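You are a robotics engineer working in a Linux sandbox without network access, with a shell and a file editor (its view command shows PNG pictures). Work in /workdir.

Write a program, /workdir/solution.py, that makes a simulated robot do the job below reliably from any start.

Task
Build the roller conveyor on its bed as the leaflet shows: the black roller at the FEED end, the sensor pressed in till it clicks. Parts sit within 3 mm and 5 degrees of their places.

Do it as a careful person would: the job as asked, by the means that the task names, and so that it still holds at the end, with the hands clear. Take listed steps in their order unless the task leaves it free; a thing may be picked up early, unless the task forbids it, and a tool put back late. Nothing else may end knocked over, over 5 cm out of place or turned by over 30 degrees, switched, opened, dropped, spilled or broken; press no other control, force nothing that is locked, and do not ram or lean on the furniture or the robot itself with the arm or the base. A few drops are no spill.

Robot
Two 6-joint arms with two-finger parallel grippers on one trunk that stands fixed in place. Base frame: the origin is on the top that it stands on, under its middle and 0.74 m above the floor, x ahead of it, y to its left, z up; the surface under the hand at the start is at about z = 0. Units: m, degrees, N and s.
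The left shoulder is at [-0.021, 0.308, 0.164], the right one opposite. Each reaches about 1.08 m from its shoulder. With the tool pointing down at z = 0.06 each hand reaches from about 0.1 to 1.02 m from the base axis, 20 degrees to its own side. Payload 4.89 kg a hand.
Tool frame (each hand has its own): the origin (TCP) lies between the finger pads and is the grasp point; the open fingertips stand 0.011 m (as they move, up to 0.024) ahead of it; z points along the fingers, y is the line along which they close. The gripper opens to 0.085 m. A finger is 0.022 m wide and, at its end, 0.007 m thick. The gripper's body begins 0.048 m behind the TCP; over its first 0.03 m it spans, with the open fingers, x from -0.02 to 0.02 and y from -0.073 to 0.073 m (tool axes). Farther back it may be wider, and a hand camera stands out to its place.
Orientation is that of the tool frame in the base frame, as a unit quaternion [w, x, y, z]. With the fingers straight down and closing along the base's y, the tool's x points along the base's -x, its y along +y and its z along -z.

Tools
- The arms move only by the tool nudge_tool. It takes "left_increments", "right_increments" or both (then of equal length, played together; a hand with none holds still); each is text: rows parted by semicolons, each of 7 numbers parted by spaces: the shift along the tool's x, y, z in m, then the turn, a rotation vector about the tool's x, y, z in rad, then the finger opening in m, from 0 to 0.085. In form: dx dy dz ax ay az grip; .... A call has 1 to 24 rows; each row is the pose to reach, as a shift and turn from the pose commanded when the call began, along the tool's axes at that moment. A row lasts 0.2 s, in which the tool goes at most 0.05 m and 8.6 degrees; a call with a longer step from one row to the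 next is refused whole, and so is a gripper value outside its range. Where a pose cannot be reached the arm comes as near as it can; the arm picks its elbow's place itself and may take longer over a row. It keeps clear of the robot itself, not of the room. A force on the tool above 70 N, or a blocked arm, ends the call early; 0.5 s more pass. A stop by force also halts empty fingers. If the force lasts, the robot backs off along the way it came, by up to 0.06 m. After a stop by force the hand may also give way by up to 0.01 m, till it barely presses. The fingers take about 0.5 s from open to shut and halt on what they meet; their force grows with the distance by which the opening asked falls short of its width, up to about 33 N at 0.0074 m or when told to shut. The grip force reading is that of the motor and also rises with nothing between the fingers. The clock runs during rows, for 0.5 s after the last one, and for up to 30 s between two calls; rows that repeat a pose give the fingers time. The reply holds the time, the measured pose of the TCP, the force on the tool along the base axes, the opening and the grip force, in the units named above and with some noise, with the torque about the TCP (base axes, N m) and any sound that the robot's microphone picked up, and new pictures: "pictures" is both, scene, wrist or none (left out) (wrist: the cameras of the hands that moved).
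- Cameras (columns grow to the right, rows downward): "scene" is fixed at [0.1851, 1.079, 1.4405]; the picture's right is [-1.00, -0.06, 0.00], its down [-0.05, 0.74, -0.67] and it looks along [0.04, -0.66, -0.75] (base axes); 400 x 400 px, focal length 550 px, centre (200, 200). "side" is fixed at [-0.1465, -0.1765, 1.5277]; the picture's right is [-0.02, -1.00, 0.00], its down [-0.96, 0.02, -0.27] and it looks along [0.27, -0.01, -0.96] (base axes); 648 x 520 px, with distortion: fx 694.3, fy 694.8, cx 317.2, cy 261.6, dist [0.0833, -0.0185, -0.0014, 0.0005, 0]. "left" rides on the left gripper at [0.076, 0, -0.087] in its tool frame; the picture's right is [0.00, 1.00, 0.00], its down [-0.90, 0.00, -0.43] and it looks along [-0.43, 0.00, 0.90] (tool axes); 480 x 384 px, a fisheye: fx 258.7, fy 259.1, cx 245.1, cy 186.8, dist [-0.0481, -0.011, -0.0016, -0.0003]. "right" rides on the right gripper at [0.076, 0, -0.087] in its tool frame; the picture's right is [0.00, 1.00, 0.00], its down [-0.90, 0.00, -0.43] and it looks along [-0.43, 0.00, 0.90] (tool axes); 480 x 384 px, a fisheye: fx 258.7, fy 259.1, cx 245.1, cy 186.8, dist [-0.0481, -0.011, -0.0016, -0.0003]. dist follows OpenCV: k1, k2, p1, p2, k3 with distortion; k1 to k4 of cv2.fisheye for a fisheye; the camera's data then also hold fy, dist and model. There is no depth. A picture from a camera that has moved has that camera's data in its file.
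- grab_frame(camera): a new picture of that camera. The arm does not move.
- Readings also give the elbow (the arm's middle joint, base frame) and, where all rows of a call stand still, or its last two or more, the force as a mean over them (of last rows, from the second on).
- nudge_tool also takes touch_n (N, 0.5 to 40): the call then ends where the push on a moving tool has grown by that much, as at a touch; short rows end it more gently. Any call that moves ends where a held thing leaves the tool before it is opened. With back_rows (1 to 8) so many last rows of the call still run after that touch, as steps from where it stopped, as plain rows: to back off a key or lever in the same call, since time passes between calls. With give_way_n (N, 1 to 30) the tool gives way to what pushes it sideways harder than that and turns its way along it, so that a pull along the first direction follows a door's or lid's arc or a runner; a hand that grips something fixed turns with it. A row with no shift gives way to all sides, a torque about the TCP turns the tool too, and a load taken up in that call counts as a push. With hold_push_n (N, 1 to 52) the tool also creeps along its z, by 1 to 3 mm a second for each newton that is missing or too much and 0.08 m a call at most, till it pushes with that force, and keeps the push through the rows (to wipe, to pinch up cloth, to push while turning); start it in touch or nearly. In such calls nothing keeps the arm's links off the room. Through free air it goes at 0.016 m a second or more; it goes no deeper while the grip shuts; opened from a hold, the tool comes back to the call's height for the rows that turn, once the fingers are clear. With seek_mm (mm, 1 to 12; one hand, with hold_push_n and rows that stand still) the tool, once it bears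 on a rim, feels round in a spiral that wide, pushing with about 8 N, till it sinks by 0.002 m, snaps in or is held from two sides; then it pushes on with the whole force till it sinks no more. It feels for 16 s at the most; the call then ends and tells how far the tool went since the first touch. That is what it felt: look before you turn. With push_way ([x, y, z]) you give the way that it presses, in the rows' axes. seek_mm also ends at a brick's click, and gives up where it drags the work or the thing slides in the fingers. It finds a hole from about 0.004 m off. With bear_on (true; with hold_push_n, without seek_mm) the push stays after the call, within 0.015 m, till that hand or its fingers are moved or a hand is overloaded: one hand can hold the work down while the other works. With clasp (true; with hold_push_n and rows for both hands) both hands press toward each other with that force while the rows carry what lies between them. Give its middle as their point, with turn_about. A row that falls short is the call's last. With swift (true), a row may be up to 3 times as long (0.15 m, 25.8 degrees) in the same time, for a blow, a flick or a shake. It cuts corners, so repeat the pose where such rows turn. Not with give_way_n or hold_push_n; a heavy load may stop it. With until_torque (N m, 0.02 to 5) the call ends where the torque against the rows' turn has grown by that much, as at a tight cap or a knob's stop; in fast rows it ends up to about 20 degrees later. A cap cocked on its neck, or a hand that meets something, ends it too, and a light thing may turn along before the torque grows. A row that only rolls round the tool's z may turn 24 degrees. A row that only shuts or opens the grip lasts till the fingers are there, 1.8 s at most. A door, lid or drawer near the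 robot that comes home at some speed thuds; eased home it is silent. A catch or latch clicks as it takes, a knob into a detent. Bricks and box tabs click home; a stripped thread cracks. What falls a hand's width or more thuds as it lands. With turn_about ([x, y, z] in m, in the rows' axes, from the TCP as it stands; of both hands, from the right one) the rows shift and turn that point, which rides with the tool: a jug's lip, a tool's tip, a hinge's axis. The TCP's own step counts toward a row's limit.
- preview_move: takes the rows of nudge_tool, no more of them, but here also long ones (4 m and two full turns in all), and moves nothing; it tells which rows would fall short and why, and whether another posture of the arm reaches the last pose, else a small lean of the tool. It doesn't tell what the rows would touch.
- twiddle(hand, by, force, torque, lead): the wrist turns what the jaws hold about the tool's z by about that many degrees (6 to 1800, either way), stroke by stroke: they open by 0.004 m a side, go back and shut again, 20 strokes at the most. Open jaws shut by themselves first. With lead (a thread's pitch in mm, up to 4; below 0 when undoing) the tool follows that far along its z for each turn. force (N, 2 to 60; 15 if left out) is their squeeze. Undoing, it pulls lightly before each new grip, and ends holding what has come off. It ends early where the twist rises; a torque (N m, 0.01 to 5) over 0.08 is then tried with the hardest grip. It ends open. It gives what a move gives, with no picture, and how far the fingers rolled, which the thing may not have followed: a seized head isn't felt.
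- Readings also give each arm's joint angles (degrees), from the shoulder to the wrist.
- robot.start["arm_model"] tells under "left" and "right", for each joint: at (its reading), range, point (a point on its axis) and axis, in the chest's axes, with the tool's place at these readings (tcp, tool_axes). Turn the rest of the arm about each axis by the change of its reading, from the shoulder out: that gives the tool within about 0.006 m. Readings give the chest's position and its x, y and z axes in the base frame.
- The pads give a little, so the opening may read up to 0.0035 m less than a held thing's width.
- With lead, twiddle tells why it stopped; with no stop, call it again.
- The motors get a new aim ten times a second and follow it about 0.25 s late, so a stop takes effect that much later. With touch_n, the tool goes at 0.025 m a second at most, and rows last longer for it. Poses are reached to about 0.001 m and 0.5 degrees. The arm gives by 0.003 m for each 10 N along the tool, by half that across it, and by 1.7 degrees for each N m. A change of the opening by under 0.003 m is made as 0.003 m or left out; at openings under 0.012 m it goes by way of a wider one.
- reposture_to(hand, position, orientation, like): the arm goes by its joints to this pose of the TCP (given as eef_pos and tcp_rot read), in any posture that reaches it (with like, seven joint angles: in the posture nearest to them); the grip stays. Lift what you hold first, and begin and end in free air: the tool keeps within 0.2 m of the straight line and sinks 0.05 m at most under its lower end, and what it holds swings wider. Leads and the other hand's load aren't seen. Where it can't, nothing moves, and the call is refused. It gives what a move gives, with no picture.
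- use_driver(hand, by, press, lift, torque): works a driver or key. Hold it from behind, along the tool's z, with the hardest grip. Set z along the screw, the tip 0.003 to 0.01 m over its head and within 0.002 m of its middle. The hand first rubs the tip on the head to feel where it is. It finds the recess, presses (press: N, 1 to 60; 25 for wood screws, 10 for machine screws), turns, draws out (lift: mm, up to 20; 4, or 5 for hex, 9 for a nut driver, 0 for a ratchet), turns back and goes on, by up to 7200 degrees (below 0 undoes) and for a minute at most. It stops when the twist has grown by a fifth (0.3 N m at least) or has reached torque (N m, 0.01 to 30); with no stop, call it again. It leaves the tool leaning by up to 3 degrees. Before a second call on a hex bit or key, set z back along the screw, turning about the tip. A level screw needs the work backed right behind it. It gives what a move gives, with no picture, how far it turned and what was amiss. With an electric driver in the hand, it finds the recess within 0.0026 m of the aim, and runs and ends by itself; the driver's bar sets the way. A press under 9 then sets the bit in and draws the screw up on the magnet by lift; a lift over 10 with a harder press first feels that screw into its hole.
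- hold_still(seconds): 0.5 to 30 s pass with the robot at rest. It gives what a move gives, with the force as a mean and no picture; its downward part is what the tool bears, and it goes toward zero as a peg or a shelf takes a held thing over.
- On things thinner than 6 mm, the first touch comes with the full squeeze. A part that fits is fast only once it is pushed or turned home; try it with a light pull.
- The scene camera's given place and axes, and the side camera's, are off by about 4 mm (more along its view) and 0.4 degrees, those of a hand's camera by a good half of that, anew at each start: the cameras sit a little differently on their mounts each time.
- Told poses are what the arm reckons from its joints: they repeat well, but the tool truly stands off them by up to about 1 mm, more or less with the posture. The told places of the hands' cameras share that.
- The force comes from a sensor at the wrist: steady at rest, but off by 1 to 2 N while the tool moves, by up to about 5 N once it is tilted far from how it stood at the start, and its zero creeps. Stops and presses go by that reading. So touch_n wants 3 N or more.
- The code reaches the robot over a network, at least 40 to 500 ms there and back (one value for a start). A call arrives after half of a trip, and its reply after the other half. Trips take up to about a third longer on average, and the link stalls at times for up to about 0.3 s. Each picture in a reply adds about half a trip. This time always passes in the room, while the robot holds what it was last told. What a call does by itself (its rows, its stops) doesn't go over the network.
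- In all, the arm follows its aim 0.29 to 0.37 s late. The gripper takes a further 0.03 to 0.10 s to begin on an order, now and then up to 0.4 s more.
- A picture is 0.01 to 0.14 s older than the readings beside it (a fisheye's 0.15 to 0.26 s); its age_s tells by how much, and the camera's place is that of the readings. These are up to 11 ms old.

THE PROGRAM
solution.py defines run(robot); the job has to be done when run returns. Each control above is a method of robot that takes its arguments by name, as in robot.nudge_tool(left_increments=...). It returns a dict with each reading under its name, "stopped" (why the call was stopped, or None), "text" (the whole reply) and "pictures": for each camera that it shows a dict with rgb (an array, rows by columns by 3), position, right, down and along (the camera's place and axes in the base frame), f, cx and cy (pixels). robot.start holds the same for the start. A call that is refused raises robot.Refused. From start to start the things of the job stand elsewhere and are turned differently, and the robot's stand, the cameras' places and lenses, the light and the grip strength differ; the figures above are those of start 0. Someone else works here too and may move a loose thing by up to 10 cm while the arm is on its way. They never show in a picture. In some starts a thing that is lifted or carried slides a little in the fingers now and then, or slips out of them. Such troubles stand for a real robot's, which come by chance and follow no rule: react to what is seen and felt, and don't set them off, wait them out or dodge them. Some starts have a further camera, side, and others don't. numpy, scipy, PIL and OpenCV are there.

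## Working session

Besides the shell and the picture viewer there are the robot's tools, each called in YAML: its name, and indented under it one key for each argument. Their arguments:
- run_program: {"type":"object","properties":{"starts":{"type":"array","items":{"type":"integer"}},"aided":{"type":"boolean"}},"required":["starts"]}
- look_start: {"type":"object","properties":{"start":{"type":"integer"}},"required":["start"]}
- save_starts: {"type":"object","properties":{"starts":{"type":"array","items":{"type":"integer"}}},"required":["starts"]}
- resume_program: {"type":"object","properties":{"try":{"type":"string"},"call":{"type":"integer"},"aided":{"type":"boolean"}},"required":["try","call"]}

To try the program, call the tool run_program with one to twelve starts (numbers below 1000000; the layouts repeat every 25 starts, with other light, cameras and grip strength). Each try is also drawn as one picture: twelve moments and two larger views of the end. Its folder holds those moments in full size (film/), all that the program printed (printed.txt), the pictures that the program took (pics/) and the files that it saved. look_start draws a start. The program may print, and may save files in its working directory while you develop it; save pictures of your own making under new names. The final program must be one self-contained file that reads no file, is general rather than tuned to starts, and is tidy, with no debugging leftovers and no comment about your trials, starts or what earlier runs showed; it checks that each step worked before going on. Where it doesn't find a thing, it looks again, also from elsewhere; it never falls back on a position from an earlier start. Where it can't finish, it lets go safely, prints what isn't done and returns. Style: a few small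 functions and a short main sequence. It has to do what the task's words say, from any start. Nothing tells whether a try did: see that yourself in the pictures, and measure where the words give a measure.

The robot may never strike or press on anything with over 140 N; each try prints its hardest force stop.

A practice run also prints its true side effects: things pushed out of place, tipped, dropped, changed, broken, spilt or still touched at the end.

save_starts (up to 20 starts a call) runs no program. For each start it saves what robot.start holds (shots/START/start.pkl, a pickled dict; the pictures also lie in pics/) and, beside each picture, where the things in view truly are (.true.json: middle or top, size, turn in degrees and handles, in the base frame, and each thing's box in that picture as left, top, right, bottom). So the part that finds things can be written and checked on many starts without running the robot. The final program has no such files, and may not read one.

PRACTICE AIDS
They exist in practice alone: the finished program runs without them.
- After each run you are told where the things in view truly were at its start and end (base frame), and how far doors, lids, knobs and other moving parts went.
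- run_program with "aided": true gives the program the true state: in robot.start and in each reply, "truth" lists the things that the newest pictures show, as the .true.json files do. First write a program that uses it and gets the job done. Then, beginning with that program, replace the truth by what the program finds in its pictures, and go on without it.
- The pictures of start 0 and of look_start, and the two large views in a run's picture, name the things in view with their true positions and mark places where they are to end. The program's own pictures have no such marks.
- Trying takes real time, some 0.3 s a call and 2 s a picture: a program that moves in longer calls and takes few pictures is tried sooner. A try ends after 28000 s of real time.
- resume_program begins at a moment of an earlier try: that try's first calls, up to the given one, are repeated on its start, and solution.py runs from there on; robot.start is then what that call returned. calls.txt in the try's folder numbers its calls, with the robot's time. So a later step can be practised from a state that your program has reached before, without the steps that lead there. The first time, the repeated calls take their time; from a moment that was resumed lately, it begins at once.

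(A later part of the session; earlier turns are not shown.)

```bash
cd /workdir && cat src/a_geometry.py src/c_arm.py src/b_parts.py
```

```text
"""Builds the roller conveyor on its bed, in the leaflet's order.

The hand cameras find and measure every part with its 3-D model. Each part is picked, measured
again in the fingers, lowered into its seat under a force guard, released and checked.
Lengths are in metres unless a table says millimetres; poses are 4 x 4 matrices.
"""
import functools
import itertools
from dataclasses import dataclass, field

import cv2
import numpy as np
from scipy.spatial.transform import Rotation

MM = 0.001
UP = np.array([0.0, 0.0, 1.0])


class Setback(Exception):
    """A step did not work out; the part in hand is looked for and tried again."""


def log(*args):  # dev
    print(*[round(float(a), 4) if isinstance(a, (float, np.floating)) else a for a in args], flush=True)  # dev


def show(pose_a, pose_b):  # dev
    return np.round(offset(pose_a, pose_b) * [1000, 1000, 1000, 57.3, 57.3, 57.3], 1).tolist()  # dev


# ---------------------------------------------------------------- geometry

def shift(x=0.0, y=0.0, z=0.0):
    pose = np.eye(4)
    pose[:3, 3] = x, y, z
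    return pose


def twist(vector):
    """The pose for a shift and a rotation vector."""
    pose = shift(*vector[:3])
    pose[:3, :3] = Rotation.from_rotvec(vector[3:]).as_matrix()
    return pose


def turn(axis, degrees):
    return twist(np.radians(degrees) * np.eye(6)["xyz".index(axis) + 3])


def inverse(pose):
    back = np.eye(4)
    back[:3, :3] = pose[:3, :3].T
    back[:3, 3] = -pose[:3, :3].T @ pose[:3, 3]
    return back


def offset(start, goal):
    """Shift and rotation vector from one pose to another, in the first one's axes."""
    step = inverse(start) @ goal
    return np.r_[step[:3, 3], Rotation.from_matrix(step[:3, :3]).as_rotvec()]


def apply(pose, points):
    return np.asarray(points) @ pose[:3, :3].T + pose[:3, 3]


def unit(vectors):
    return vectors / (np.linalg.norm(vectors, axis=-1, keepdims=True) + 1e-12)


def lean(pose):
    """Degrees between a tool's fingers and straight down."""
    return np.degrees(np.arccos(np.clip(-pose[2, 2], -1, 1)))


def pose_error(start, goal):
    """Distance in metres and angle in degrees between two poses."""
    step = offset(start, goal)
    return np.linalg.norm(step[:3]), np.degrees(np.linalg.norm(step[3:]))


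class Solids:
    """A set of boxes, each with a pose, half sizes and a rounding radius added all round."""

    def __init__(self, poses=(), halves=(), radii=()):
        self.poses = np.reshape(poses, (-1, 4, 4))
        self.halves = np.reshape(halves, (-1, 3))
        self.radii = np.reshape(radii, -1)

    def __add__(self, other):
        return Solids(np.concatenate([self.poses, other.poses]),
                      np.concatenate([self.halves, other.halves]),
                      np.concatenate([self.radii, other.radii]))

    def __iter__(self):
        return zip(self.poses, self.halves, self.radii)

    def at(self, pose):
        return Solids(pose @ self.poses, self.halves, self.radii)

    def grown(self, margin):
        return Solids(self.poses, self.halves, self.radii + margin)

    def distance(self, points):
        """Signed distance from each point to the nearest solid."""
        nearest = np.full(np.shape(points)[:-1], 1.0)
        for solid in self:
            nearest = np.minimum(nearest, box_distance(points, *solid))
        return nearest

    def gap(self, clouds, room, enough=0.04):
        """For each cloud of spheres with radii room, its gap to the solids, as far as it is under enough."""
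        low, high = clouds.min(1) - room.max() - enough, clouds.max(1) + room.max() + enough
        extent = np.einsum("nij,nj->ni", np.abs(self.poses[:, :3, :3]), self.halves) + self.radii[:, None]
        middles = self.poses[:, :3, 3]
        close = np.all(((middles + extent)[:, None] > low) & ((middles - extent)[:, None] < high), axis=2)
        gaps = np.full(len(clouds), enough)
        for solid, rows in zip(self, close):
            if rows.any():
                gaps[rows] = np.minimum(gaps[rows], (box_distance(clouds[rows], *solid) - room).min(1))
        return gaps

    def above(self, height):
        """The solids whose middles are higher than that."""
        keep = self.poses[:, 2, 3] > height
        return Solids(self.poses[keep], self.halves[keep], self.radii[keep])

    def hides(self, eye, points):
        """Whether a solid stands between the eye and each point."""
        hidden = np.zeros(len(points), bool)
        rays, middles = unit(points - eye), self.poses[:, :3, 3] - eye
        bounds = np.linalg.norm(self.halves, axis=1) + self.radii * 1.8
        aimed = np.sum(middles ** 2, axis=1)[:, None] - np.maximum(middles @ rays.T, 0) ** 2 < bounds[:, None] ** 2
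        for (pose, half, radius), rows in zip(self, aimed):
            if rows.any():
                start, way = (points[rows] - pose[:3, 3]) @ pose[:3, :3], (eye - points[rows]) @ pose[:3, :3] + 1e-12
                hidden[rows] |= (passes_rod(start, way, half[0], radius - 0.3 * MM) if radius > half[1:].max()
                                 else passes_box(start, way, half + radius - 0.15 * MM))
        return hidden

    def skin(self, spacing):
        """Points on the faces of the boxes, and the rounding radius of each."""
        points, radii = [], []
        for pose, half, radius in self:
            ticks = [np.linspace(-h, h, int(np.ceil(2 * h / spacing)) + 1) for h in half]
            lattice = np.stack(np.meshgrid(*ticks), -1).reshape(-1, 3)
            lattice = lattice[np.any(np.abs(lattice) > half - 1e-9, axis=1)]
            points.append(apply(pose, lattice))
            radii.append(np.full(len(lattice), radius))
        return np.concatenate(points), np.concatenate(radii)

    def shell(self, spacing):
        """Points on the outside of the solids."""
        points = []
        for pose, half, radius in self:
            box = Solids([pose], [half + [radius / 2, radius, radius] if radius > 0 else half + radius], [0])
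            local = apply(inverse(pose), box.skin(spacing)[0])
            if radius > 0:
                local[:, 1:] *= radius / np.maximum(np.hypot(*local[:, 1:].T), radius)[:, None]
            points.append(apply(pose, local))
        return np.concatenate(points)


def box_distance(points, pose, half, radius):
    x, y, z = (np.abs(points @ pose[:3, k] - pose[:3, 3] @ pose[:3, k]) - half[k] for k in range(3))
    outside = np.sqrt(np.maximum(x, 0) ** 2 + np.maximum(y, 0) ** 2 + np.maximum(z, 0) ** 2)
    return outside + np.minimum(np.maximum(np.maximum(x, y), z), 0) - radius


def passes_box(start, way, half):
    """Whether the segments from start along way cut a box round the origin."""
    one, two = ((-half - start) / way).T, ((half - start) / way).T
    return functools.reduce(np.maximum, np.minimum(one, two), 0) < functools.reduce(np.minimum, np.maximum(one, two), 1)


def passes_rod(start, way, half_length, radius):
    """Whether the segments from start along way cut a rod that lies on the x axis."""
    square = np.sum(way[:, 1:] ** 2, axis=1)
    middle = -np.sum(start[:, 1:] * way[:, 1:], axis=1) / square
    miss = np.sum((start[:, 1:] + middle[:, None] * way[:, 1:]) ** 2, axis=1)
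    half_chord = np.sqrt(np.maximum(radius ** 2 - miss, 0) / square)
    ends = (np.array([[-1], [1]]) * (half_length + radius / 2) - start[:, 0]) / way[:, 0]
    enter = np.maximum(np.maximum(middle - half_chord, ends.min(0)), 0)
    return enter < np.minimum(np.minimum(middle + half_chord, ends.max(0)), 1)


def blocks(*spans):
    """Boxes from (x0, x1, y0, y1, z0, z1) in millimetres."""
    spans = np.sort(np.reshape(spans, (-1, 3, 2)) * MM, axis=2)
    return Solids([shift(*middle) for middle in spans.mean(2)],
                  np.diff(spans, axis=2) / 2, np.zeros(len(spans)))


def rod(start, end, radius):
    """A capsule between two points."""
    start, end = np.asarray(start, float), np.asarray(end, float)
    along = unit(end - start)
    across = unit(np.cross(along, np.eye(3)[np.argmin(np.abs(along))]))
    pose = shift(*(start + end) / 2)
    pose[:3, :3] = np.c_[along, across, np.cross(along, across)]
    return Solids([pose], [np.linalg.norm(end - start) / 2, 0, 0], [radius])


def joined(solids):
    return sum(solids, Solids())
from a_geometry import *


# ---------------------------------------------------------------- the arms

UPPER_ARM, FOREARM, SIDE_STEP, WRIST, HAND = 0.425, 0.392, 0.134, 0.1, 0.242
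WIDE_OPEN = 0.085
MAST = (rod((-0.005, 0, 0.1), (-0.18, 0, 0.78), 0.03) + rod((0, 0, 0), (0, 0, 0.06), 0.05)
        + blocks((-90, 85, -35, 35, 45, 90), (-260, -50, -110, 110, 780, 960)))
# A posture is: heading, shoulder, elbow, the tool's pitch and side tilt, and its roll.
POSTURE_RANGE = np.radians([[-160, -90, 14, -100, -72, -166], [160, 105, 158, 100, 72, 166]])
LINK_RADII = np.array([0.06, 0.06, 0.05, 0.055, 0.038, 0.04, 0.04, 0.04])
LINK_BEADS = (3, 4, 14, 4, 14, 5, 5, 6)


def fingertip(opening):
    """How far the fingertips stand ahead of the TCP."""
    swing = 0.0376 - (WIDE_OPEN - opening) / 2
    return np.sqrt(0.05715 ** 2 - swing ** 2) - 0.0325


def finger_solids(opening):
    face, tip = opening / 2 / MM, fingertip(opening) / MM
    return blocks(*[span for s in (-1, 1) for span in (
        (-11, 11, s * face, s * (face + 7), tip - 38, tip),
        (-8, 8, s * (face + 7), s * (face + 13.5), tip - 38, tip - 6))])


def hand_solids(opening):
    """The gripper behind its fingers: linkage, palm, the camera and the box opposite it."""
    face, tip = opening / 2 / MM, fingertip(opening) / MM
    spans = [span for s in (-1, 1) for span in (
        (-19.5, 19.5, s * face, s * (face + 16), -48, tip - 38),
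        (-15, 15, s * (face + 16), s * (face + 38), -48, tip - 42),
        (-15, 15, s * 42, s * max(66, face + 34), -92, -34))]
    return blocks(*spans, (-20, 20, -42, 42, -98, -48), (-56, -31, -17, 17, -120, -81),
                  (37, 98, -15, 15, -126, -98), (62, 98, -15, 15, -98, -81))


@functools.cache
def hand_points(opening):
    """Points on the gripper, and the room that each needs."""
    fingers = finger_solids(opening).skin(0.0075)[0]
    body = hand_solids(opening).skin(0.022)[0]
    return np.r_[fingers, body], np.r_[np.zeros(len(fingers)), np.full(len(body), 0.004)]


class Linkage:
    """Kinematics and outline of one arm, kept to its elbow-up, wrist-out postures."""

    def __init__(self, shoulder):
        self.shoulder = np.array(shoulder)
        self.mirror = np.sign(shoulder[1])
        self.foot = rod(self.shoulder * [1, 1, 0], self.shoulder * [1, 1, 0.2], 0.076)

    def forward(self, postures):
        """Tool poses, and the two ends of each link's capsule."""
        heading, lift, bend, pitch, tilt, roll = np.atleast_2d(postures).T[..., None]
        out = np.cos(heading) * [1, 0, 0] + np.sin(heading) * [0, 1, 0]
        side = self.mirror * np.cross(out, UP)
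        upper = np.sin(lift) * out + np.cos(lift) * UP
        fore = np.sin(lift + bend) * out + np.cos(lift + bend) * UP
        ahead = np.cos(pitch) * out - np.sin(pitch) * UP
        z = np.cos(tilt) * self.mirror * np.cross(ahead, side) + np.sin(tilt) * side
        x = -np.cos(roll) * ahead + np.sin(roll) * np.cross(z, ahead)
        root = self.shoulder + 0 * out
        elbow = root + UPPER_ARM * upper
        wrist = elbow + FOREARM * fore
        knuckle = wrist + SIDE_STEP * side
        hub = knuckle + WRIST * ahead
        tools = np.tile(np.eye(4), (len(z), 1, 1))
        tools[:, :3] = np.stack([x, np.cross(z, x), z, hub + HAND * z], -1)
        links = np.array([
            (root - 0.1 * UP, root + 0.02 * UP),
            (root + 0.038 * side, root + 0.158 * side),
            (root + 0.138 * side, root + 0.138 * side + 0.4 * upper),
            (elbow + 0.027 * side, elbow + 0.147 * side),
            (elbow + 0.007 * side, wrist + 0.007 * side),
            (wrist - 0.013 * side, knuckle - 0.007 * side),
            (knuckle - 0.01 * ahead, hub + 0.01 * ahead),
            (hub - 0.02 * z, hub + 0.12 * z)])
        return tools, links

    def tool(self, posture):
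        return self.forward(posture)[0][0]

    def solve(self, tool, strict=True):
        """The posture that puts the tool at a pose; if strict, None where it is out of range."""
        x, z = tool[:3, 0], tool[:3, 2]
        hub = tool[:3, 3] - HAND * z - self.shoulder
        radius = np.hypot(*hub[:2])
        if strict and radius < SIDE_STEP + 0.015:
            return None
        heading = np.arctan2(hub[1], hub[0]) + self.mirror * np.arcsin(min(SIDE_STEP / radius, 1))
        out = np.array([np.cos(heading), np.sin(heading), 0])
        pitch = np.arctan2(-z @ out, -z[2])
        ahead = np.cos(pitch) * out - np.sin(pitch) * UP
        wrist = hub - WRIST * ahead
        reach, height = wrist @ out, wrist[2]
        cosine = (reach ** 2 + height ** 2 - UPPER_ARM ** 2 - FOREARM ** 2) / (2 * UPPER_ARM * FOREARM)
        bend = np.arccos(np.clip(cosine, -1, 1))
        lift = np.arctan2(reach, height) - np.arctan2(FOREARM * np.sin(bend),
                                                      UPPER_ARM + FOREARM * np.cos(bend))
        tilt = np.arcsin(np.clip(self.mirror * z @ np.cross(out, UP), -1, 1))
        roll = np.arctan2(x @ np.cross(z, ahead), -x @ ahead)
        posture = np.array([heading, lift, bend, pitch, tilt, roll])
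        within = np.all((POSTURE_RANGE[0] < posture) & (posture < POSTURE_RANGE[1]))
        return posture if within or not strict else None

    def solids(self, posture, opening):
        tools, links = self.forward(posture)
        return (joined(rod(*ends[:, 0], radius) for ends, radius in zip(links, LINK_RADII))
                + self.foot + (hand_solids(opening) + finger_solids(opening)).at(tools[0]))

    def self_gap(self, links, beads, hand, room):
        """For each posture, the gap from the wrist and hand to the rest of the arm."""
        first = sum(LINK_BEADS[:5])
        points = np.concatenate([beads[:, first:], hand], axis=1)
        room = np.r_[np.repeat(LINK_RADII, LINK_BEADS)[first:], room]
        gap = (self.foot.distance(points) - room).min(1)
        for index in (0, 1, 2, 4):
            skip = sum(LINK_BEADS[5:7]) if index == 4 else 0
            start, end = links[index][:, :, None]
            way, rest = end - start, points[:, skip:] - start
            share = np.clip(np.sum(rest * way, -1) / np.sum(way * way, -1), 0, 1)
            distance = np.linalg.norm(rest - share[..., None] * way, axis=-1)
            gap = np.minimum(gap, (distance - room[skip:]).min(1) - LINK_RADII[index])
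        return gap


def link_beads(links):
    """Sphere centres strung along the links, for each posture."""
    return np.concatenate([np.linspace(*ends, count, axis=1) for ends, count in zip(links, LINK_BEADS)], axis=1)
from c_arm import *


# ---------------------------------------------------------------- the parts (tables in millimetres)

CELL = 3 * MM


@dataclass(eq=False)
class Kind:
    """A sort of part: its shape, how it can lie, and where it can be pinched."""
    name: str
    colour: str
    solids: Solids
    rests: list         # poses in which it lies on the table, each with the height to look for it at
    twins: list = ()    # turns after which it fits its seat just as well
    pinches: list = ()  # point between the pads, closing axis, width, depths past the point, and cost
    entry: float = 0.0  # how far it slides into its seat
    marks: Solids = None
    lookalikes: list = ()  # turns about its middle after which it looks much the same from afar

    @property
    def length(self):
        return np.ptp(self.core, axis=0).max()

    @property
    def least_share(self):
        """How much of its surface must show its colour; fixtures and grey parts are told by their edges."""
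        return 0.1 if self.marks else 0.25 if self.colour in ("silver", "white") else 0.6

    def edges(self):
        """Points along the outer edges of its boxes, and their directions."""
        solids = self.solids + (self.marks or Solids())
        spacing = np.clip(solids.halves.max() / 30, 1.5 * MM, 6 * MM)
        points, ways = [np.zeros((0, 3))], [np.zeros((0, 3))]
        for (pose, half, radius), axis in itertools.product(solids, range(3)):
            count = int(max(2 * half[axis] / spacing, min(half[axis] / MM, 5)) + 0.5) * (radius == 0)
            along, one, two = np.roll(np.eye(3), -axis, axis=0)
            line = np.outer((np.arange(count) + 0.5) / max(count, 1) * 2 - 1, along * half * 0.95)
            for a, b in itertools.product((-1, 1), repeat=2):
                edge = line + (a * one + b * two) * half
                filled = sum(solids.distance(apply(pose, edge + (c * one + d * two) * 0.2 * MM)) < 0
                             for c, d in itertools.product((-1, 1), repeat=2))
                points.append(apply(pose, edge[filled == 1]))
                ways.append(np.tile(pose[:3, axis], (len(points[-1]), 1)))
        return np.concatenate(points), np.concatenate(ways)

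    def outline(self, eye):
        """Its edges, together with the contours of its round bodies as seen from an eye."""
        lines = [self.edges]
        for pose, half, radius in self.solids:
            if radius:
                points, ways = rod_contour(apply(inverse(pose), eye), half[0] + radius / 2, radius)
                lines.append((apply(pose, points), ways @ pose[:3, :3].T))
        return [np.concatenate(column) for column in zip(*lines)]

    def core(self):
        """Points just under its surface."""
        points = self.solids.grown(-1.5 * MM).shell(np.clip(self.solids.halves.max() / 15, 3 * MM, 8 * MM))
        return points[self.solids.distance(points) < -MM]

    def section(self, pose, height):
        """A template of its cut at a height: positive on the part, negative in a band round it."""
        points = level_grid(np.linalg.norm(apply(pose, self.core)[:, :2], axis=1).max() + 0.015, height)
        distance = self.solids.at(pose).distance(points)
        inside = np.clip(0.5 - distance / CELL, 0, 1)
        band = (distance > 1.5 * MM) & (distance < 11 * MM)
        return np.float32(inside / inside.sum() - band / band.sum())

    def grasps(self):
        """Each way to hold it: a cost, the tool's pose in the part's axes, and the width."""
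        headings = {"x": turn("z", 90), "y": np.eye(4), "z": turn("x", 90)}
        return [(cost + 0.25 * rank, shift(*np.multiply(point, MM)) @ headings[axis] @ turn("y", angle) @ flip
                 @ shift(z=depth * MM - fingertip(width * MM)), width * MM)
                for point, axis, width, depths, cost in self.pinches for rank, depth in enumerate(depths)
                for angle in range(0, 360, 15) for flip in HALF_TURN]

    def templates(self):
        """For each way to lie: the pose, and a template for each of some heights."""
        return [(pose, {height * MM: self.section(pose, height * MM)}) for pose, height in self.rests]


def level_grid(reach, height):
    """A square of points round the z axis, rows along y and columns along x."""
    size = int(reach / CELL)
    y, x = np.mgrid[-size:size + 1, -size:size + 1] * CELL
    return np.stack([x, y, np.full_like(x, height)], -1)


def rod_contour(eye, half_length, radius):
    """The two sides and the two rims of a cylinder on the x axis, and their directions."""
    facing = np.arctan2(eye[2], eye[1])
    spread = np.arccos(min(radius / np.hypot(*eye[1:]), 1))
    stations = np.arange(MM - half_length, half_length, 2 * MM)
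    rim = np.arange(0, 2 * np.pi, 2 * MM / radius)
    angles = np.r_[np.repeat([facing - spread, facing + spread], len(stations)), rim, rim]
    x = np.r_[stations, stations, np.repeat([-half_length, half_length], len(rim))]
    ways = np.c_[0 * x, -np.sin(angles), np.cos(angles)]
    ways[:2 * len(stations)] = 1, 0, 0
    return np.c_[x, radius * np.cos(angles), radius * np.sin(angles)], ways


def socket(x, y, half_x, half_y, low, high, wall):
    """Four walls round a hole."""
    return blocks(*[span for s in (-1, 1) for span in (
        (x + s * half_x, x + s * (half_x - wall), y - half_y, y + half_y, low, high),
        (x - half_x + wall, x + half_x - wall, y + s * half_y, y + s * (half_y - wall), low, high))])


def cylinder(half_length, radius):
    """A capsule along x that stands for a cylinder: half of each round end counts toward its length."""
    return Solids([np.eye(4)], [(half_length - radius / 2) * MM, 0, 0], [radius * MM])


def lying(axis, degrees, lift):
    return shift(z=lift * MM) @ turn(axis, degrees)


NOTCHES = (-100, -60, -20, 20, 60, 100)
HALF_TURN = [np.eye(4), turn("z", 180)]
SOCKETS = (joined(socket(x, y, 14, 9, 12, 24, 3) for x in (-90, 90) for y in (-40, 40))
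           + joined(socket(40, y, 13, 9, 12, 24, 3) for y in (-68, 68)) + socket(145, 0, 11, 24, 12, 24, 3))
BED = Kind("bed", "black", SOCKETS, [(np.eye(4), 20)], marks=blocks((-160, 160, -85, 85, 0, 12)))

TEETH = list(itertools.pairwise((-131.5, *NOTCHES, 131.5)))
FRAME = Kind(
    "side frame", "blue",
    blocks((-128, 128, -5, 5, 14, 36), (-100, -80, -5, 5, 0, 14), (80, 100, -5, 5, 0, 14),
           *[(a + 3.5, b - 3.5, -5, 5, 36, 47) for a, b in TEETH],
           *[(max(a + 5.5, -128) - 2 * (a < -130), b - 5.5 + 2 * (b > 130), -5, 5, 47, 50) for a, b in TEETH],
           (-120.5, -115.5, -2.5, 2.5, 50, 62), (115.5, 120.5, -2.5, 2.5, 50, 62)),
    rests=[(shift(z=8 * MM), 42), (lying("x", 90, 5), 8)], twins=HALF_TURN, entry=12 * MM,
    pinches=[((x, 0, 36), "y", 10, (24, 14, 6), abs(x) / 30) for x in (0, -40, 40, -80, 80)])

ROLLER_SHAPE = cylinder(32.8, 12) + cylinder(44.7, 2.5)
BLACK_ROLLER, SILVER_ROLLER = (Kind(
    f"{colour} roller", colour, ROLLER_SHAPE, rests=[(shift(z=15 * MM), 15)], twins=HALF_TURN, entry=13 * MM,
    pinches=[((x, 0, 0), "y", 24, (5, 1, -2), abs(x) / 20) for x in (0, -14, 14)])
    for colour in ("black", "silver"))

RAIL = Kind(
    "guide rail", "yellow",
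    blocks((-112, 112, -6, 6, 0, 16)) + joined(socket(x, 0, 8, 6, 0, 16, 2.75) for x in (-118, 118)),
    rests=[(np.eye(4), 13), (lying("x", 90, 6), 10)], twins=HALF_TURN, entry=12 * MM,
    pinches=[((x, 0, 8), "y", 12, (5, 2, -1), abs(x) / 30) for x in (0, -40, 40, -80, 80)],
    lookalikes=[turn("x", 90)])

END_STOP = Kind(
    "end stop", "red", blocks((-6, 6, -28, 28, 16, 72), (-6, 6, -20, 20, 0, 16)),
    rests=[(shift(z=8 * MM), 70), (lying("y", 90, 6), 10)], twins=HALF_TURN, entry=12 * MM,
    pinches=[((0, 0, 58), "x", 12, (12, 6), 0)])

ARCH = Kind(
    "sensor arch", "orange",
    blocks((-9, 9, -73, -63, 0, 100), (-9, 9, 63, 73, 0, 100), (-16, 16, -73, 73, 100, 108))
    + socket(0, 0, 16, 16, 108, 116, 3.5),
    rests=[(shift(z=2 * MM), 107), (lying("y", 90, 14), 18)], twins=HALF_TURN, entry=12 * MM,
    pinches=[((0, 0, 108), "x", 32, (10, 5), 0)] + [((0, y, 104), "x", 32, (9,), 1) for y in (-40, 40)]
    + [((0, y, z), "y", 10, (8, 4), 2) for y in (-68, 68) for z in (60, 72, 82)])

SENSOR = Kind(
    "sensor", "white", blocks((-12, 12, -12, 12, -15, 15)),
    rests=[(lying("y", 90, 12), 21)], twins=[turn("z", angle) for angle in (0, 90, 180, 270)], entry=8 * MM,
    pinches=[((0, 0, z), axis, 24, (8, 4, 0), (z - 2) / 20) for z in (2, 5.5, 8) for axis in "xy"],
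    lookalikes=[turn("x", 90), turn("y", 90)])

SHEET = turn("x", 62)
PRINTS = blocks((35, 165, 10, 82, -4, 4), (-150, -50, 28, 72, -4, 4), (-185, -120, 112, 145, -4, 4),
                (-98, -48, 112, 150, -4, 4), (15, 80, 112, 145, -4, 4), (102, 175, 98, 118, -4, 4)).at(SHEET)
LEAFLET = Kind("leaflet", "ink", blocks((-210, 210, 0, 300, -3, 0)).at(SHEET), [],
               marks=blocks((35, 165, 10, 82, 0, 0.5)).at(SHEET))


def leaflet_templates():
    """The pictures on the lower part of the sheet, and the paper between them."""
    grids = [level_grid(0.24, height * MM) for height in (6, 20, 35, 50, 65, 80, 95, 110, 125, 145)]
    sheet = np.array([np.abs(LEAFLET.solids.distance(points)) < CELL for points in grids])
    ink = sheet & np.array([PRINTS.distance(points) < 0 for points in grids])
    weights = np.float32(ink / ink.sum() - (sheet & ~ink) / (sheet & ~ink).sum())
    return [(np.eye(4), {points[0, 0, 2]: template for points, template in zip(grids, weights)})]


LEAFLET.templates = leaflet_templates()
```

```bash
cd /workdir && cat src/d_motion.py src/f_cell.py
```

```text
from c_arm import *


class Slipped(Setback):
    """The part left the fingers."""


def between(start, goal, count):
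    """Poses along the straight way from one pose to another, without the first."""
    step = offset(start, goal)
    return [start @ twist(step * k / count) for k in range(1, count + 1)]


def densify(waypoints):
    """Postures along straight joint moves through the waypoints."""
    legs = [np.linspace(a, b, int(np.abs((b - a) * [1.6, 1.6, 1.2, 0.8, 0.8, 0.4]).max() / 0.035) + 2)[1:]
            for a, b in itertools.pairwise(waypoints)]
    return np.concatenate([waypoints[:1], *legs])


def rows_along(tools, stride=0.04):
    """Poses along a path, spaced for the robot's rows and eased at both ends."""
    errors = np.array([pose_error(a, b) for a, b in itertools.pairwise(tools)])
    clock = np.r_[0, np.cumsum(np.maximum(errors[:, 0] / stride, errors[:, 1] / 7.5) + 1e-6)]
    pace = np.ones(int(np.ceil(clock[-1])) + 2)
    pace[[0, -1]] = 0.5
    rows = []
    for time in np.cumsum(pace) / pace.sum() * clock[-1]:
        k = min(np.searchsorted(clock, time), len(clock) - 1) - 1
        share = (time - clock[k]) / (clock[k + 1] - clock[k])
        rows.append(tools[k] @ twist(offset(tools[k], tools[k + 1]) * share))
    return rows


class Arm(Linkage):
    """One arm: its readings, its moves and its camera."""

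    def __init__(self, robot, side):
        super().__init__(np.add(robot.start["arm_model"][side]["point"][0], robot.start["chest position"]))
        self.robot, self.side = robot, side
        self.other = None
        self.grip = WIDE_OPEN
        self.load, self.held = None, 0.0
        self.camera_error = np.eye(4)
        self.white = np.median(robot.start["pictures"][side]["rgb"][40:200, 120:360], axis=(0, 1)) * 1.2
        self.read(robot.start)
        self.mount = inverse(self.pose) @ told_pose(robot.start["pictures"][side])

    def read(self, reply):
        w, x, y, z = reply[self.side + "_tcp_rot"]
        self.pose = shift(*reply[self.side + "_eef_pos"])
        self.pose[:3, :3] = Rotation.from_quat([x, y, z, w]).as_matrix()
        self.opening = reply[self.side + "_grip_width"]
        self.force = np.array(reply[self.side + "_ft_force"])
        self.torque = np.array(reply[self.side + "_wrist_torque"])
        self.text = reply["text"]

    @property
    def posture(self):
        return self.solve(self.pose, strict=False)

    def body(self, posture=None):
        posture = self.posture if posture is None else posture
        return self.solids(posture, self.opening)

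    def rows(self, poses):
        """The poses as the robot's rows; past half a turn the rotation vectors run on without a jump."""
        steps = np.array([offset(self.pose, pose) for pose in poses])
        for last, step in itertools.pairwise(steps[:, 3:]):
            step[:] = min(step, step - 2 * np.pi * unit(step), key=lambda vector: np.linalg.norm(vector - last))
        return {self.side + "_increments": ";".join(" ".join(f"{v:.5f}" for v in (*step, self.grip)) for step in steps)}

    def nudge(self, poses, **guards):
        """One call of the robot; tells why it stopped early, or None."""
        reply = self.robot.nudge_tool(**self.rows(poses), **guards)
        self.read(reply)
        if reply["stopped"] and "as was asked" not in reply["stopped"]:  # dev
            log("    STOP", self.side, reply["stopped"][:200], self.pose[:3, 3], self.opening)  # dev
        if "sound" in self.text or "heard" in self.text:  # dev
            log("    SOUND", [line for line in self.text.split("\n") if "sound" in line or "heard" in line])  # dev
        if self.load and self.opening < self.held - 0.004:
            raise Slipped(f"the {self.load.kind.name} slipped out of the fingers")
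        return reply["stopped"]

    def follow(self, poses, **guards):
        """Runs through the poses and settles; tells why it stopped early, or None."""
        poses = [*poses, poses[-1], poses[-1]]
        size = int(np.ceil(len(poses) / np.ceil(len(poses) / 24)))
        for first in range(0, len(poses), size):
            batch = poses[first:first + size]
            stopped = self.nudge(batch, **guards)
            if stopped:
                return stopped
            if pose_error(self.pose, batch[-1])[0] > 0.012:
                return "fell short"
            if first + size < len(poses):
                self.pose = batch[-1]
        return None

    def glide(self, goal, stride=0.025, **guards):
        """A straight move."""
        return self.follow(rows_along([self.pose, goal], stride), **guards)

    def press(self, force, **guards):
        """Bears straight down with a force."""
        return self.nudge([self.pose] * 3, hold_push_n=force, push_way=(-self.pose[2, :3]).tolist(), **guards)

        self.grip = float(np.clip(opening, 0, WIDE_OPEN))
        self.follow([self.pose] * 2)

    def reaches(self, poses):
        """Asks the robot whether it would follow a path from where it stands."""
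        picks = np.unique(np.linspace(0, len(poses) - 1, 24).round().astype(int))
        try:
            reply = self.robot.preview_move(**self.rows([poses[k] for k in picks]))
        except self.robot.Refused:
            return False
        if "fall short" in reply["text"]:  # dev
            log("    preview:", reply["text"][:260])  # dev
        return "fall short" not in reply["text"]

    def gaps(self, postures, obstacles, opening, load=None, others=None):
        """For each posture, the gaps to the robot itself and to the obstacles."""
        tools, links = self.forward(postures)
        points, room = hand_points(round(opening, 3))
        if load is not None:
            extra, extra_room = load.skin(0.02)
            points, room = np.r_[points, extra], np.r_[room, extra_room]
        hand = points @ tools[:, :3, :3].transpose(0, 2, 1) + tools[:, None, :3, 3]
        beads = link_beads(links)
        own = self.self_gap(links, beads, hand, room)
        first = LINK_BEADS[0]
        groups = (beads[:, first:], np.repeat(LINK_RADII, LINK_BEADS)[first:]), (hand, room)
        others = MAST + (self.other.body() if others is None else others)
        free = np.ones(len(tools))
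        for points, room in groups:
            own, free = np.minimum(own, others.gap(points, room)), np.minimum(free, obstacles.gap(points, room))
        return own, free

    def raised(self, tool, height, way):
        """The posture with the tool drawn along a way until it is at that height, or None."""
        rise = max(height - tool[2, 3], 0) / max(way[2], 0.5)
        return self.solve(shift(*way * rise) @ tool)

    def detours(self, goal, heights):
        """Lists of postures to pass on the way to a goal, the lowest and plainest first."""
        if pose_error(self.pose, goal)[0] < 0.09:
            yield []
        ends = [[self.raised(tool, height, way) for height in heights for way in (UP, -tool[:3, 2])]
                for tool in (self.pose, goal)]
        ends = [[posture for posture in end if posture is not None] for end in ends]
        pairs = sorted(itertools.product(*map(enumerate, ends)), key=lambda pair: pair[0][0] + pair[1][0])
        yield from ([first, last] for (_, first), (_, last) in pairs)
        yield []
        random = np.random.default_rng(0)
        middle = (self.posture + self.solve(goal)) / 2
        for _ in range(120):
            via = np.clip(middle + random.normal(size=6) * [0.4, 0.3, 0.4, 0.4, 0.3, 0.8], *POSTURE_RANGE)
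            first, last = ([end[random.integers(len(end))]] if end and random.random() < 0.8 else [] for end in ends)
            yield [*first, via, *last]

    def route(self, goal, obstacles, then=()):
        """Tool poses of a clear way to a goal, from which the poses in then can be reached too."""
        end = self.solve(goal)
        if end is None:
            return None
        load = self.load and self.load.solids
        own, free = self.gaps([self.posture, end], obstacles, self.opening, load)
        if own[1] < 0.003 or free[1] < 0.004:
            log("    route: goal blocked", own[1], free[1])  # dev
            return None
        heights, refusals = np.array([0.18, 0.28]), 0
        if load:
            hanging = max(tool[2, 3] - apply(tool, self.load.solids.shell(0.1))[:, 2].min() for tool in (self.pose, goal))
            heights = np.array([0.075, 0.11, 0.15, 0.25]) + max(hanging, 0.025)
        for vias in self.detours(goal, heights):
            path = densify([self.posture, *vias, end])
            tools = self.forward(path)[0]
            from_ends = [np.linalg.norm(tools[:, :2, 3] - tools[k, :2, 3], axis=1) * 0.25 - 0.004 for k in (0, -1)]
            needs = [np.minimum(np.minimum(gap[0] + from_ends[0], gap[1] + from_ends[1]), 0.022) for gap in (own, free)]
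            if all(np.all(gap >= need[::stride]) for stride in (5, 1) for gap, need in
                   zip(self.gaps(path[::stride], obstacles, self.opening, load), needs)):
                if self.reaches([*rows_along(tools, 0.1), *then]):
                    return list(tools)
                refusals += 1
                if refusals == 3:
                    break
        log("    route: none", own, free, np.degrees(self.posture).round(), np.degrees(end).round())  # dev
        return None

    def travel(self, goal, obstacles, then=()):
        """Goes to a pose round the obstacles; tells whether there was a way."""
        tools = self.route(goal, obstacles, then)
        if tools is None:
            return False
        stopped = self.follow(rows_along([self.pose, *tools[1:]], 0.028 if self.load else 0.04))
        if stopped:
            raise Setback(f"the {self.side} arm stopped on its way: {stopped}")
        return True

    def aimed(self, eye, target, heading=0.0):
        """The tool pose that puts the camera at eye, facing a target, the fingers toward a heading."""
        along = unit(np.subtract(target, eye))
        right = unit(np.cross(turn("z", heading)[:3, 0], along))
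        camera = shift(*eye)
        camera[:3, :3] = np.c_[right, np.cross(along, right), along]
        return camera @ inverse(self.mount)


def told_pose(picture):
    pose = shift(*picture["position"])
    pose[:3, :3] = Rotation.from_matrix(np.c_[picture["right"], picture["down"], picture["along"]]).as_matrix()
    return pose
from e_vision import *


# ---------------------------------------------------------------- the workplace

KIT = {FRAME: 2, RAIL: 2, END_STOP: 1, ARCH: 1, BLACK_ROLLER: 1, SENSOR: 1, SILVER_ROLLER: 5}
TABLE = blocks((-1000, 1500, -1500, 1500, -100, 0))
WALLS = blocks((410, 900, -1500, 1500, 0, 2000), (-1000, 900, -1200, -735, 0, 2000))
UNSEEN_ROOM = blocks((-500, 900, -1000, 1200, -50, 50), (560, 700, -600, 400, 0, 220),
                     (680, 900, -1000, 1200, 0, 1500), (-500, 900, -900, -640, 0, 1500))
TENT = blocks((-210, 210, 0, 300, -40, 0)).at(SHEET) + blocks((-210, 210, 120, 195, 0, 230))
PARK_HEADINGS = (0.3, 1.2, -0.5, 2.0)
STATIONS = (0.45, 0.38), (0.52, 0.33), (0.42, 0.42)


class Cell:
    """The two arms, their pictures, and where everything was last seen."""

    def __init__(self, robot):
        self.robot = robot
        self.arms = left, right = Arm(robot, "left"), Arm(robot, "right")
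        left.other, right.other = right, left
        self.views, self.loose, self.placed = [], [], []
        self.bed = self.leaflet = None

    def things(self, but=None):
        """The solids of everything on the table."""
        return TENT.at(self.leaflet.pose).grown(0.01) + joined(
            thing.solids for thing in [self.bed, *self.loose, *self.placed] if thing is not but)

    def obstacles(self, but=None, floor=0.0):
        if self.leaflet is None:
            return UNSEEN_ROOM
        return TABLE.grown(floor) + WALLS.at(shift(*self.bed.pose[:2, 3])) + self.things(but)

    def go(self, arm, goal, then=()):
        """Travels to a pose, well above the parts' low wooden holders; tells whether there was a way."""
        return arm.travel(goal, self.obstacles(floor=0.018), then)

    def snap(self, arm):
        picture = self.robot.grab_frame(camera=arm.side)["pictures"][arm.side]
        self.views.append(View(picture, arm, (arm.body() + arm.other.body() + MAST).grown(0.001)))
        return self.views[-1]

    def park(self, arm, heading=PARK_HEADINGS[0]):
        goal = arm.tool(park_posture(arm, heading))
        if pose_error(arm.pose, goal)[0] > 0.01 and not self.go(arm, goal):
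            raise Setback(f"the {arm.side} arm finds no way to its parking place")

    def survey(self, height, ahead):
        """Pictures of the whole table, from two stations for each arm."""
        inner, outer = sorted(self.arms, key=lambda arm: abs(arm.pose[1, 3]))
        views = []
        for arm, y in (outer, 0.48), (inner, 0.16), (inner, 0.48), (outer, 0.16):
            for reach in 0.21, -0.09:
                if self.go(arm, arm.aimed((ahead, y * arm.mirror, height), (ahead + reach, y * arm.mirror, 0))):
                    views.append(self.snap(arm))
        return views

    def calibrate(self, arm):
        """Measures how the camera really sits on its mount, and its white, from several rolls over the bed."""
        self.park(arm.other)
        posture = arm.solve(shift(*self.bed.pose[:2, 3], 0.19) @ turn("y", 180), strict=False)
        for roll in -2.3, -0.8, 0.8, 2.3:
            if self.go(arm, arm.tool([*posture[:5], roll])):
                self.snap(arm)
        views, bed = [view for view in self.views if view.arm is arm], self.bed.pose
        state, support = fit_edges(
            BED, views, lambda state, view: inverse(view.told @ twist(state[6:])) @ bed @ twist(state[:6]),
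            [0.01, 0.01, 0.0005, 0.002, 0.002, 0.05, 0.003, 0.003, 0.004, 0.005, 0.005, 0.005],
            reaches=(8, 6, 4, 3, 2, 1.5, 1.5, 1.5))
        if support < 0.5:
            raise Setback(f"the {arm.side} camera cannot be checked on the bed")
        arm.camera_error, self.bed.pose = twist(state[6:]), bed @ twist(state[:6])
        bare = apply(self.bed.pose, np.linspace((-0.06, 0, 0.012), (0.06, 0, 0.012), 30))
        arm.white = np.median([sample(view.image, view.pixels(bare)) for view in views[-3:]], axis=(0, 1))
        for view in views:
            view.evidence.clear()

    def explore(self):
        """Finds the bed, the leaflet and the parts."""
        for arm in self.arms:
            arm.glide(shift(z=max(0.36 - arm.pose[2, 3], 0.001)) @ arm.pose)
        for station in STATIONS:
            self.survey(*station)
            beds = find(BED, 1, self.views, (0.05, 0.6, -0.6, 0.6))
            leaflets = find(LEAFLET, 1, self.views, (0.25, 0.8, -0.7, 0.7))
            if beds and leaflets:
                self.bed, self.leaflet = beds[0], leaflets[0]
                break
        else:
            raise Setback("the bed and the leaflet are not in sight")
        self.loose = find(ARCH, 1, self.views, self.table_area())
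        for arm in sorted(self.arms, key=lambda arm: abs(arm.pose[1, 3])):
            self.calibrate(arm)
        self.loose = []
        for kind, count in KIT.items():
            self.loose += find(kind, count, self.views, self.table_area(), self.things() + self.bed.solids.grown(0.015))

    def table_area(self):
        x, y = self.bed.pose[:2, 3]
        return x - 0.36, x + 0.42, y - 0.72, y + 0.72

    def look_at(self, point, count=2, distance=0.13, facing=None):
        """Close pictures of a point, from directions well apart."""
        views = []
        for arm in sorted(self.arms, key=lambda arm: abs(np.linalg.norm(arm.shoulder - point) - 0.42)):
            aims = [shift(*point) @ turn("z", yaw) @ turn(axis, tilt) @ turn("y", 180) @ shift(-0.03, 0, -distance)
                    for yaw in range(0, 360, 45) for axis, tilt in
                    (("y", 0), ("y", -25), ("y", 20), ("x", 30), ("x", -30), ("y", -45))]
            aims = [(aim, arm.solve(aim)) for aim in aims if arm.solve(aim) is not None]
            if aims:
                self.park(arm.other)
                own, free = arm.gaps([posture for _, posture in aims], self.obstacles(), arm.opening)
                blockers = arm.other.body() + arm.foot + MAST + self.things().grown(-0.004).above(point[2] + 0.03)
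                aims = [(aim, posture) for (aim, posture), gap in zip(aims, np.minimum(own, free))
                        if gap > 0.02 and not blockers.hides((aim @ arm.mount)[:3, 3], point[None])[0]]
            for _ in range(5):
                if len(views) < count and aims:
                    def cost(entry):
                        eye = (entry[0] @ arm.mount)[:3, 3]
                        apart = min([np.linalg.norm(eye - view.pose[:3, 3]) for view in views] + [0.14])
                        if facing is not None:
                            apart = 0.5 * unit(eye - point) @ facing
                        return lean(entry[0]) / 40 + np.abs(entry[1] - arm.posture).max() / 4 - apart / 0.04
                    aims.sort(key=cost)
                    if self.go(arm, aims.pop(0)[0]):
                        views.append(self.snap(arm))
            if len(views) == count:
                break
        return views


def park_posture(arm, heading):
    return np.array([heading * arm.mirror, -0.25, 1.6, 0, 0, 0])
```

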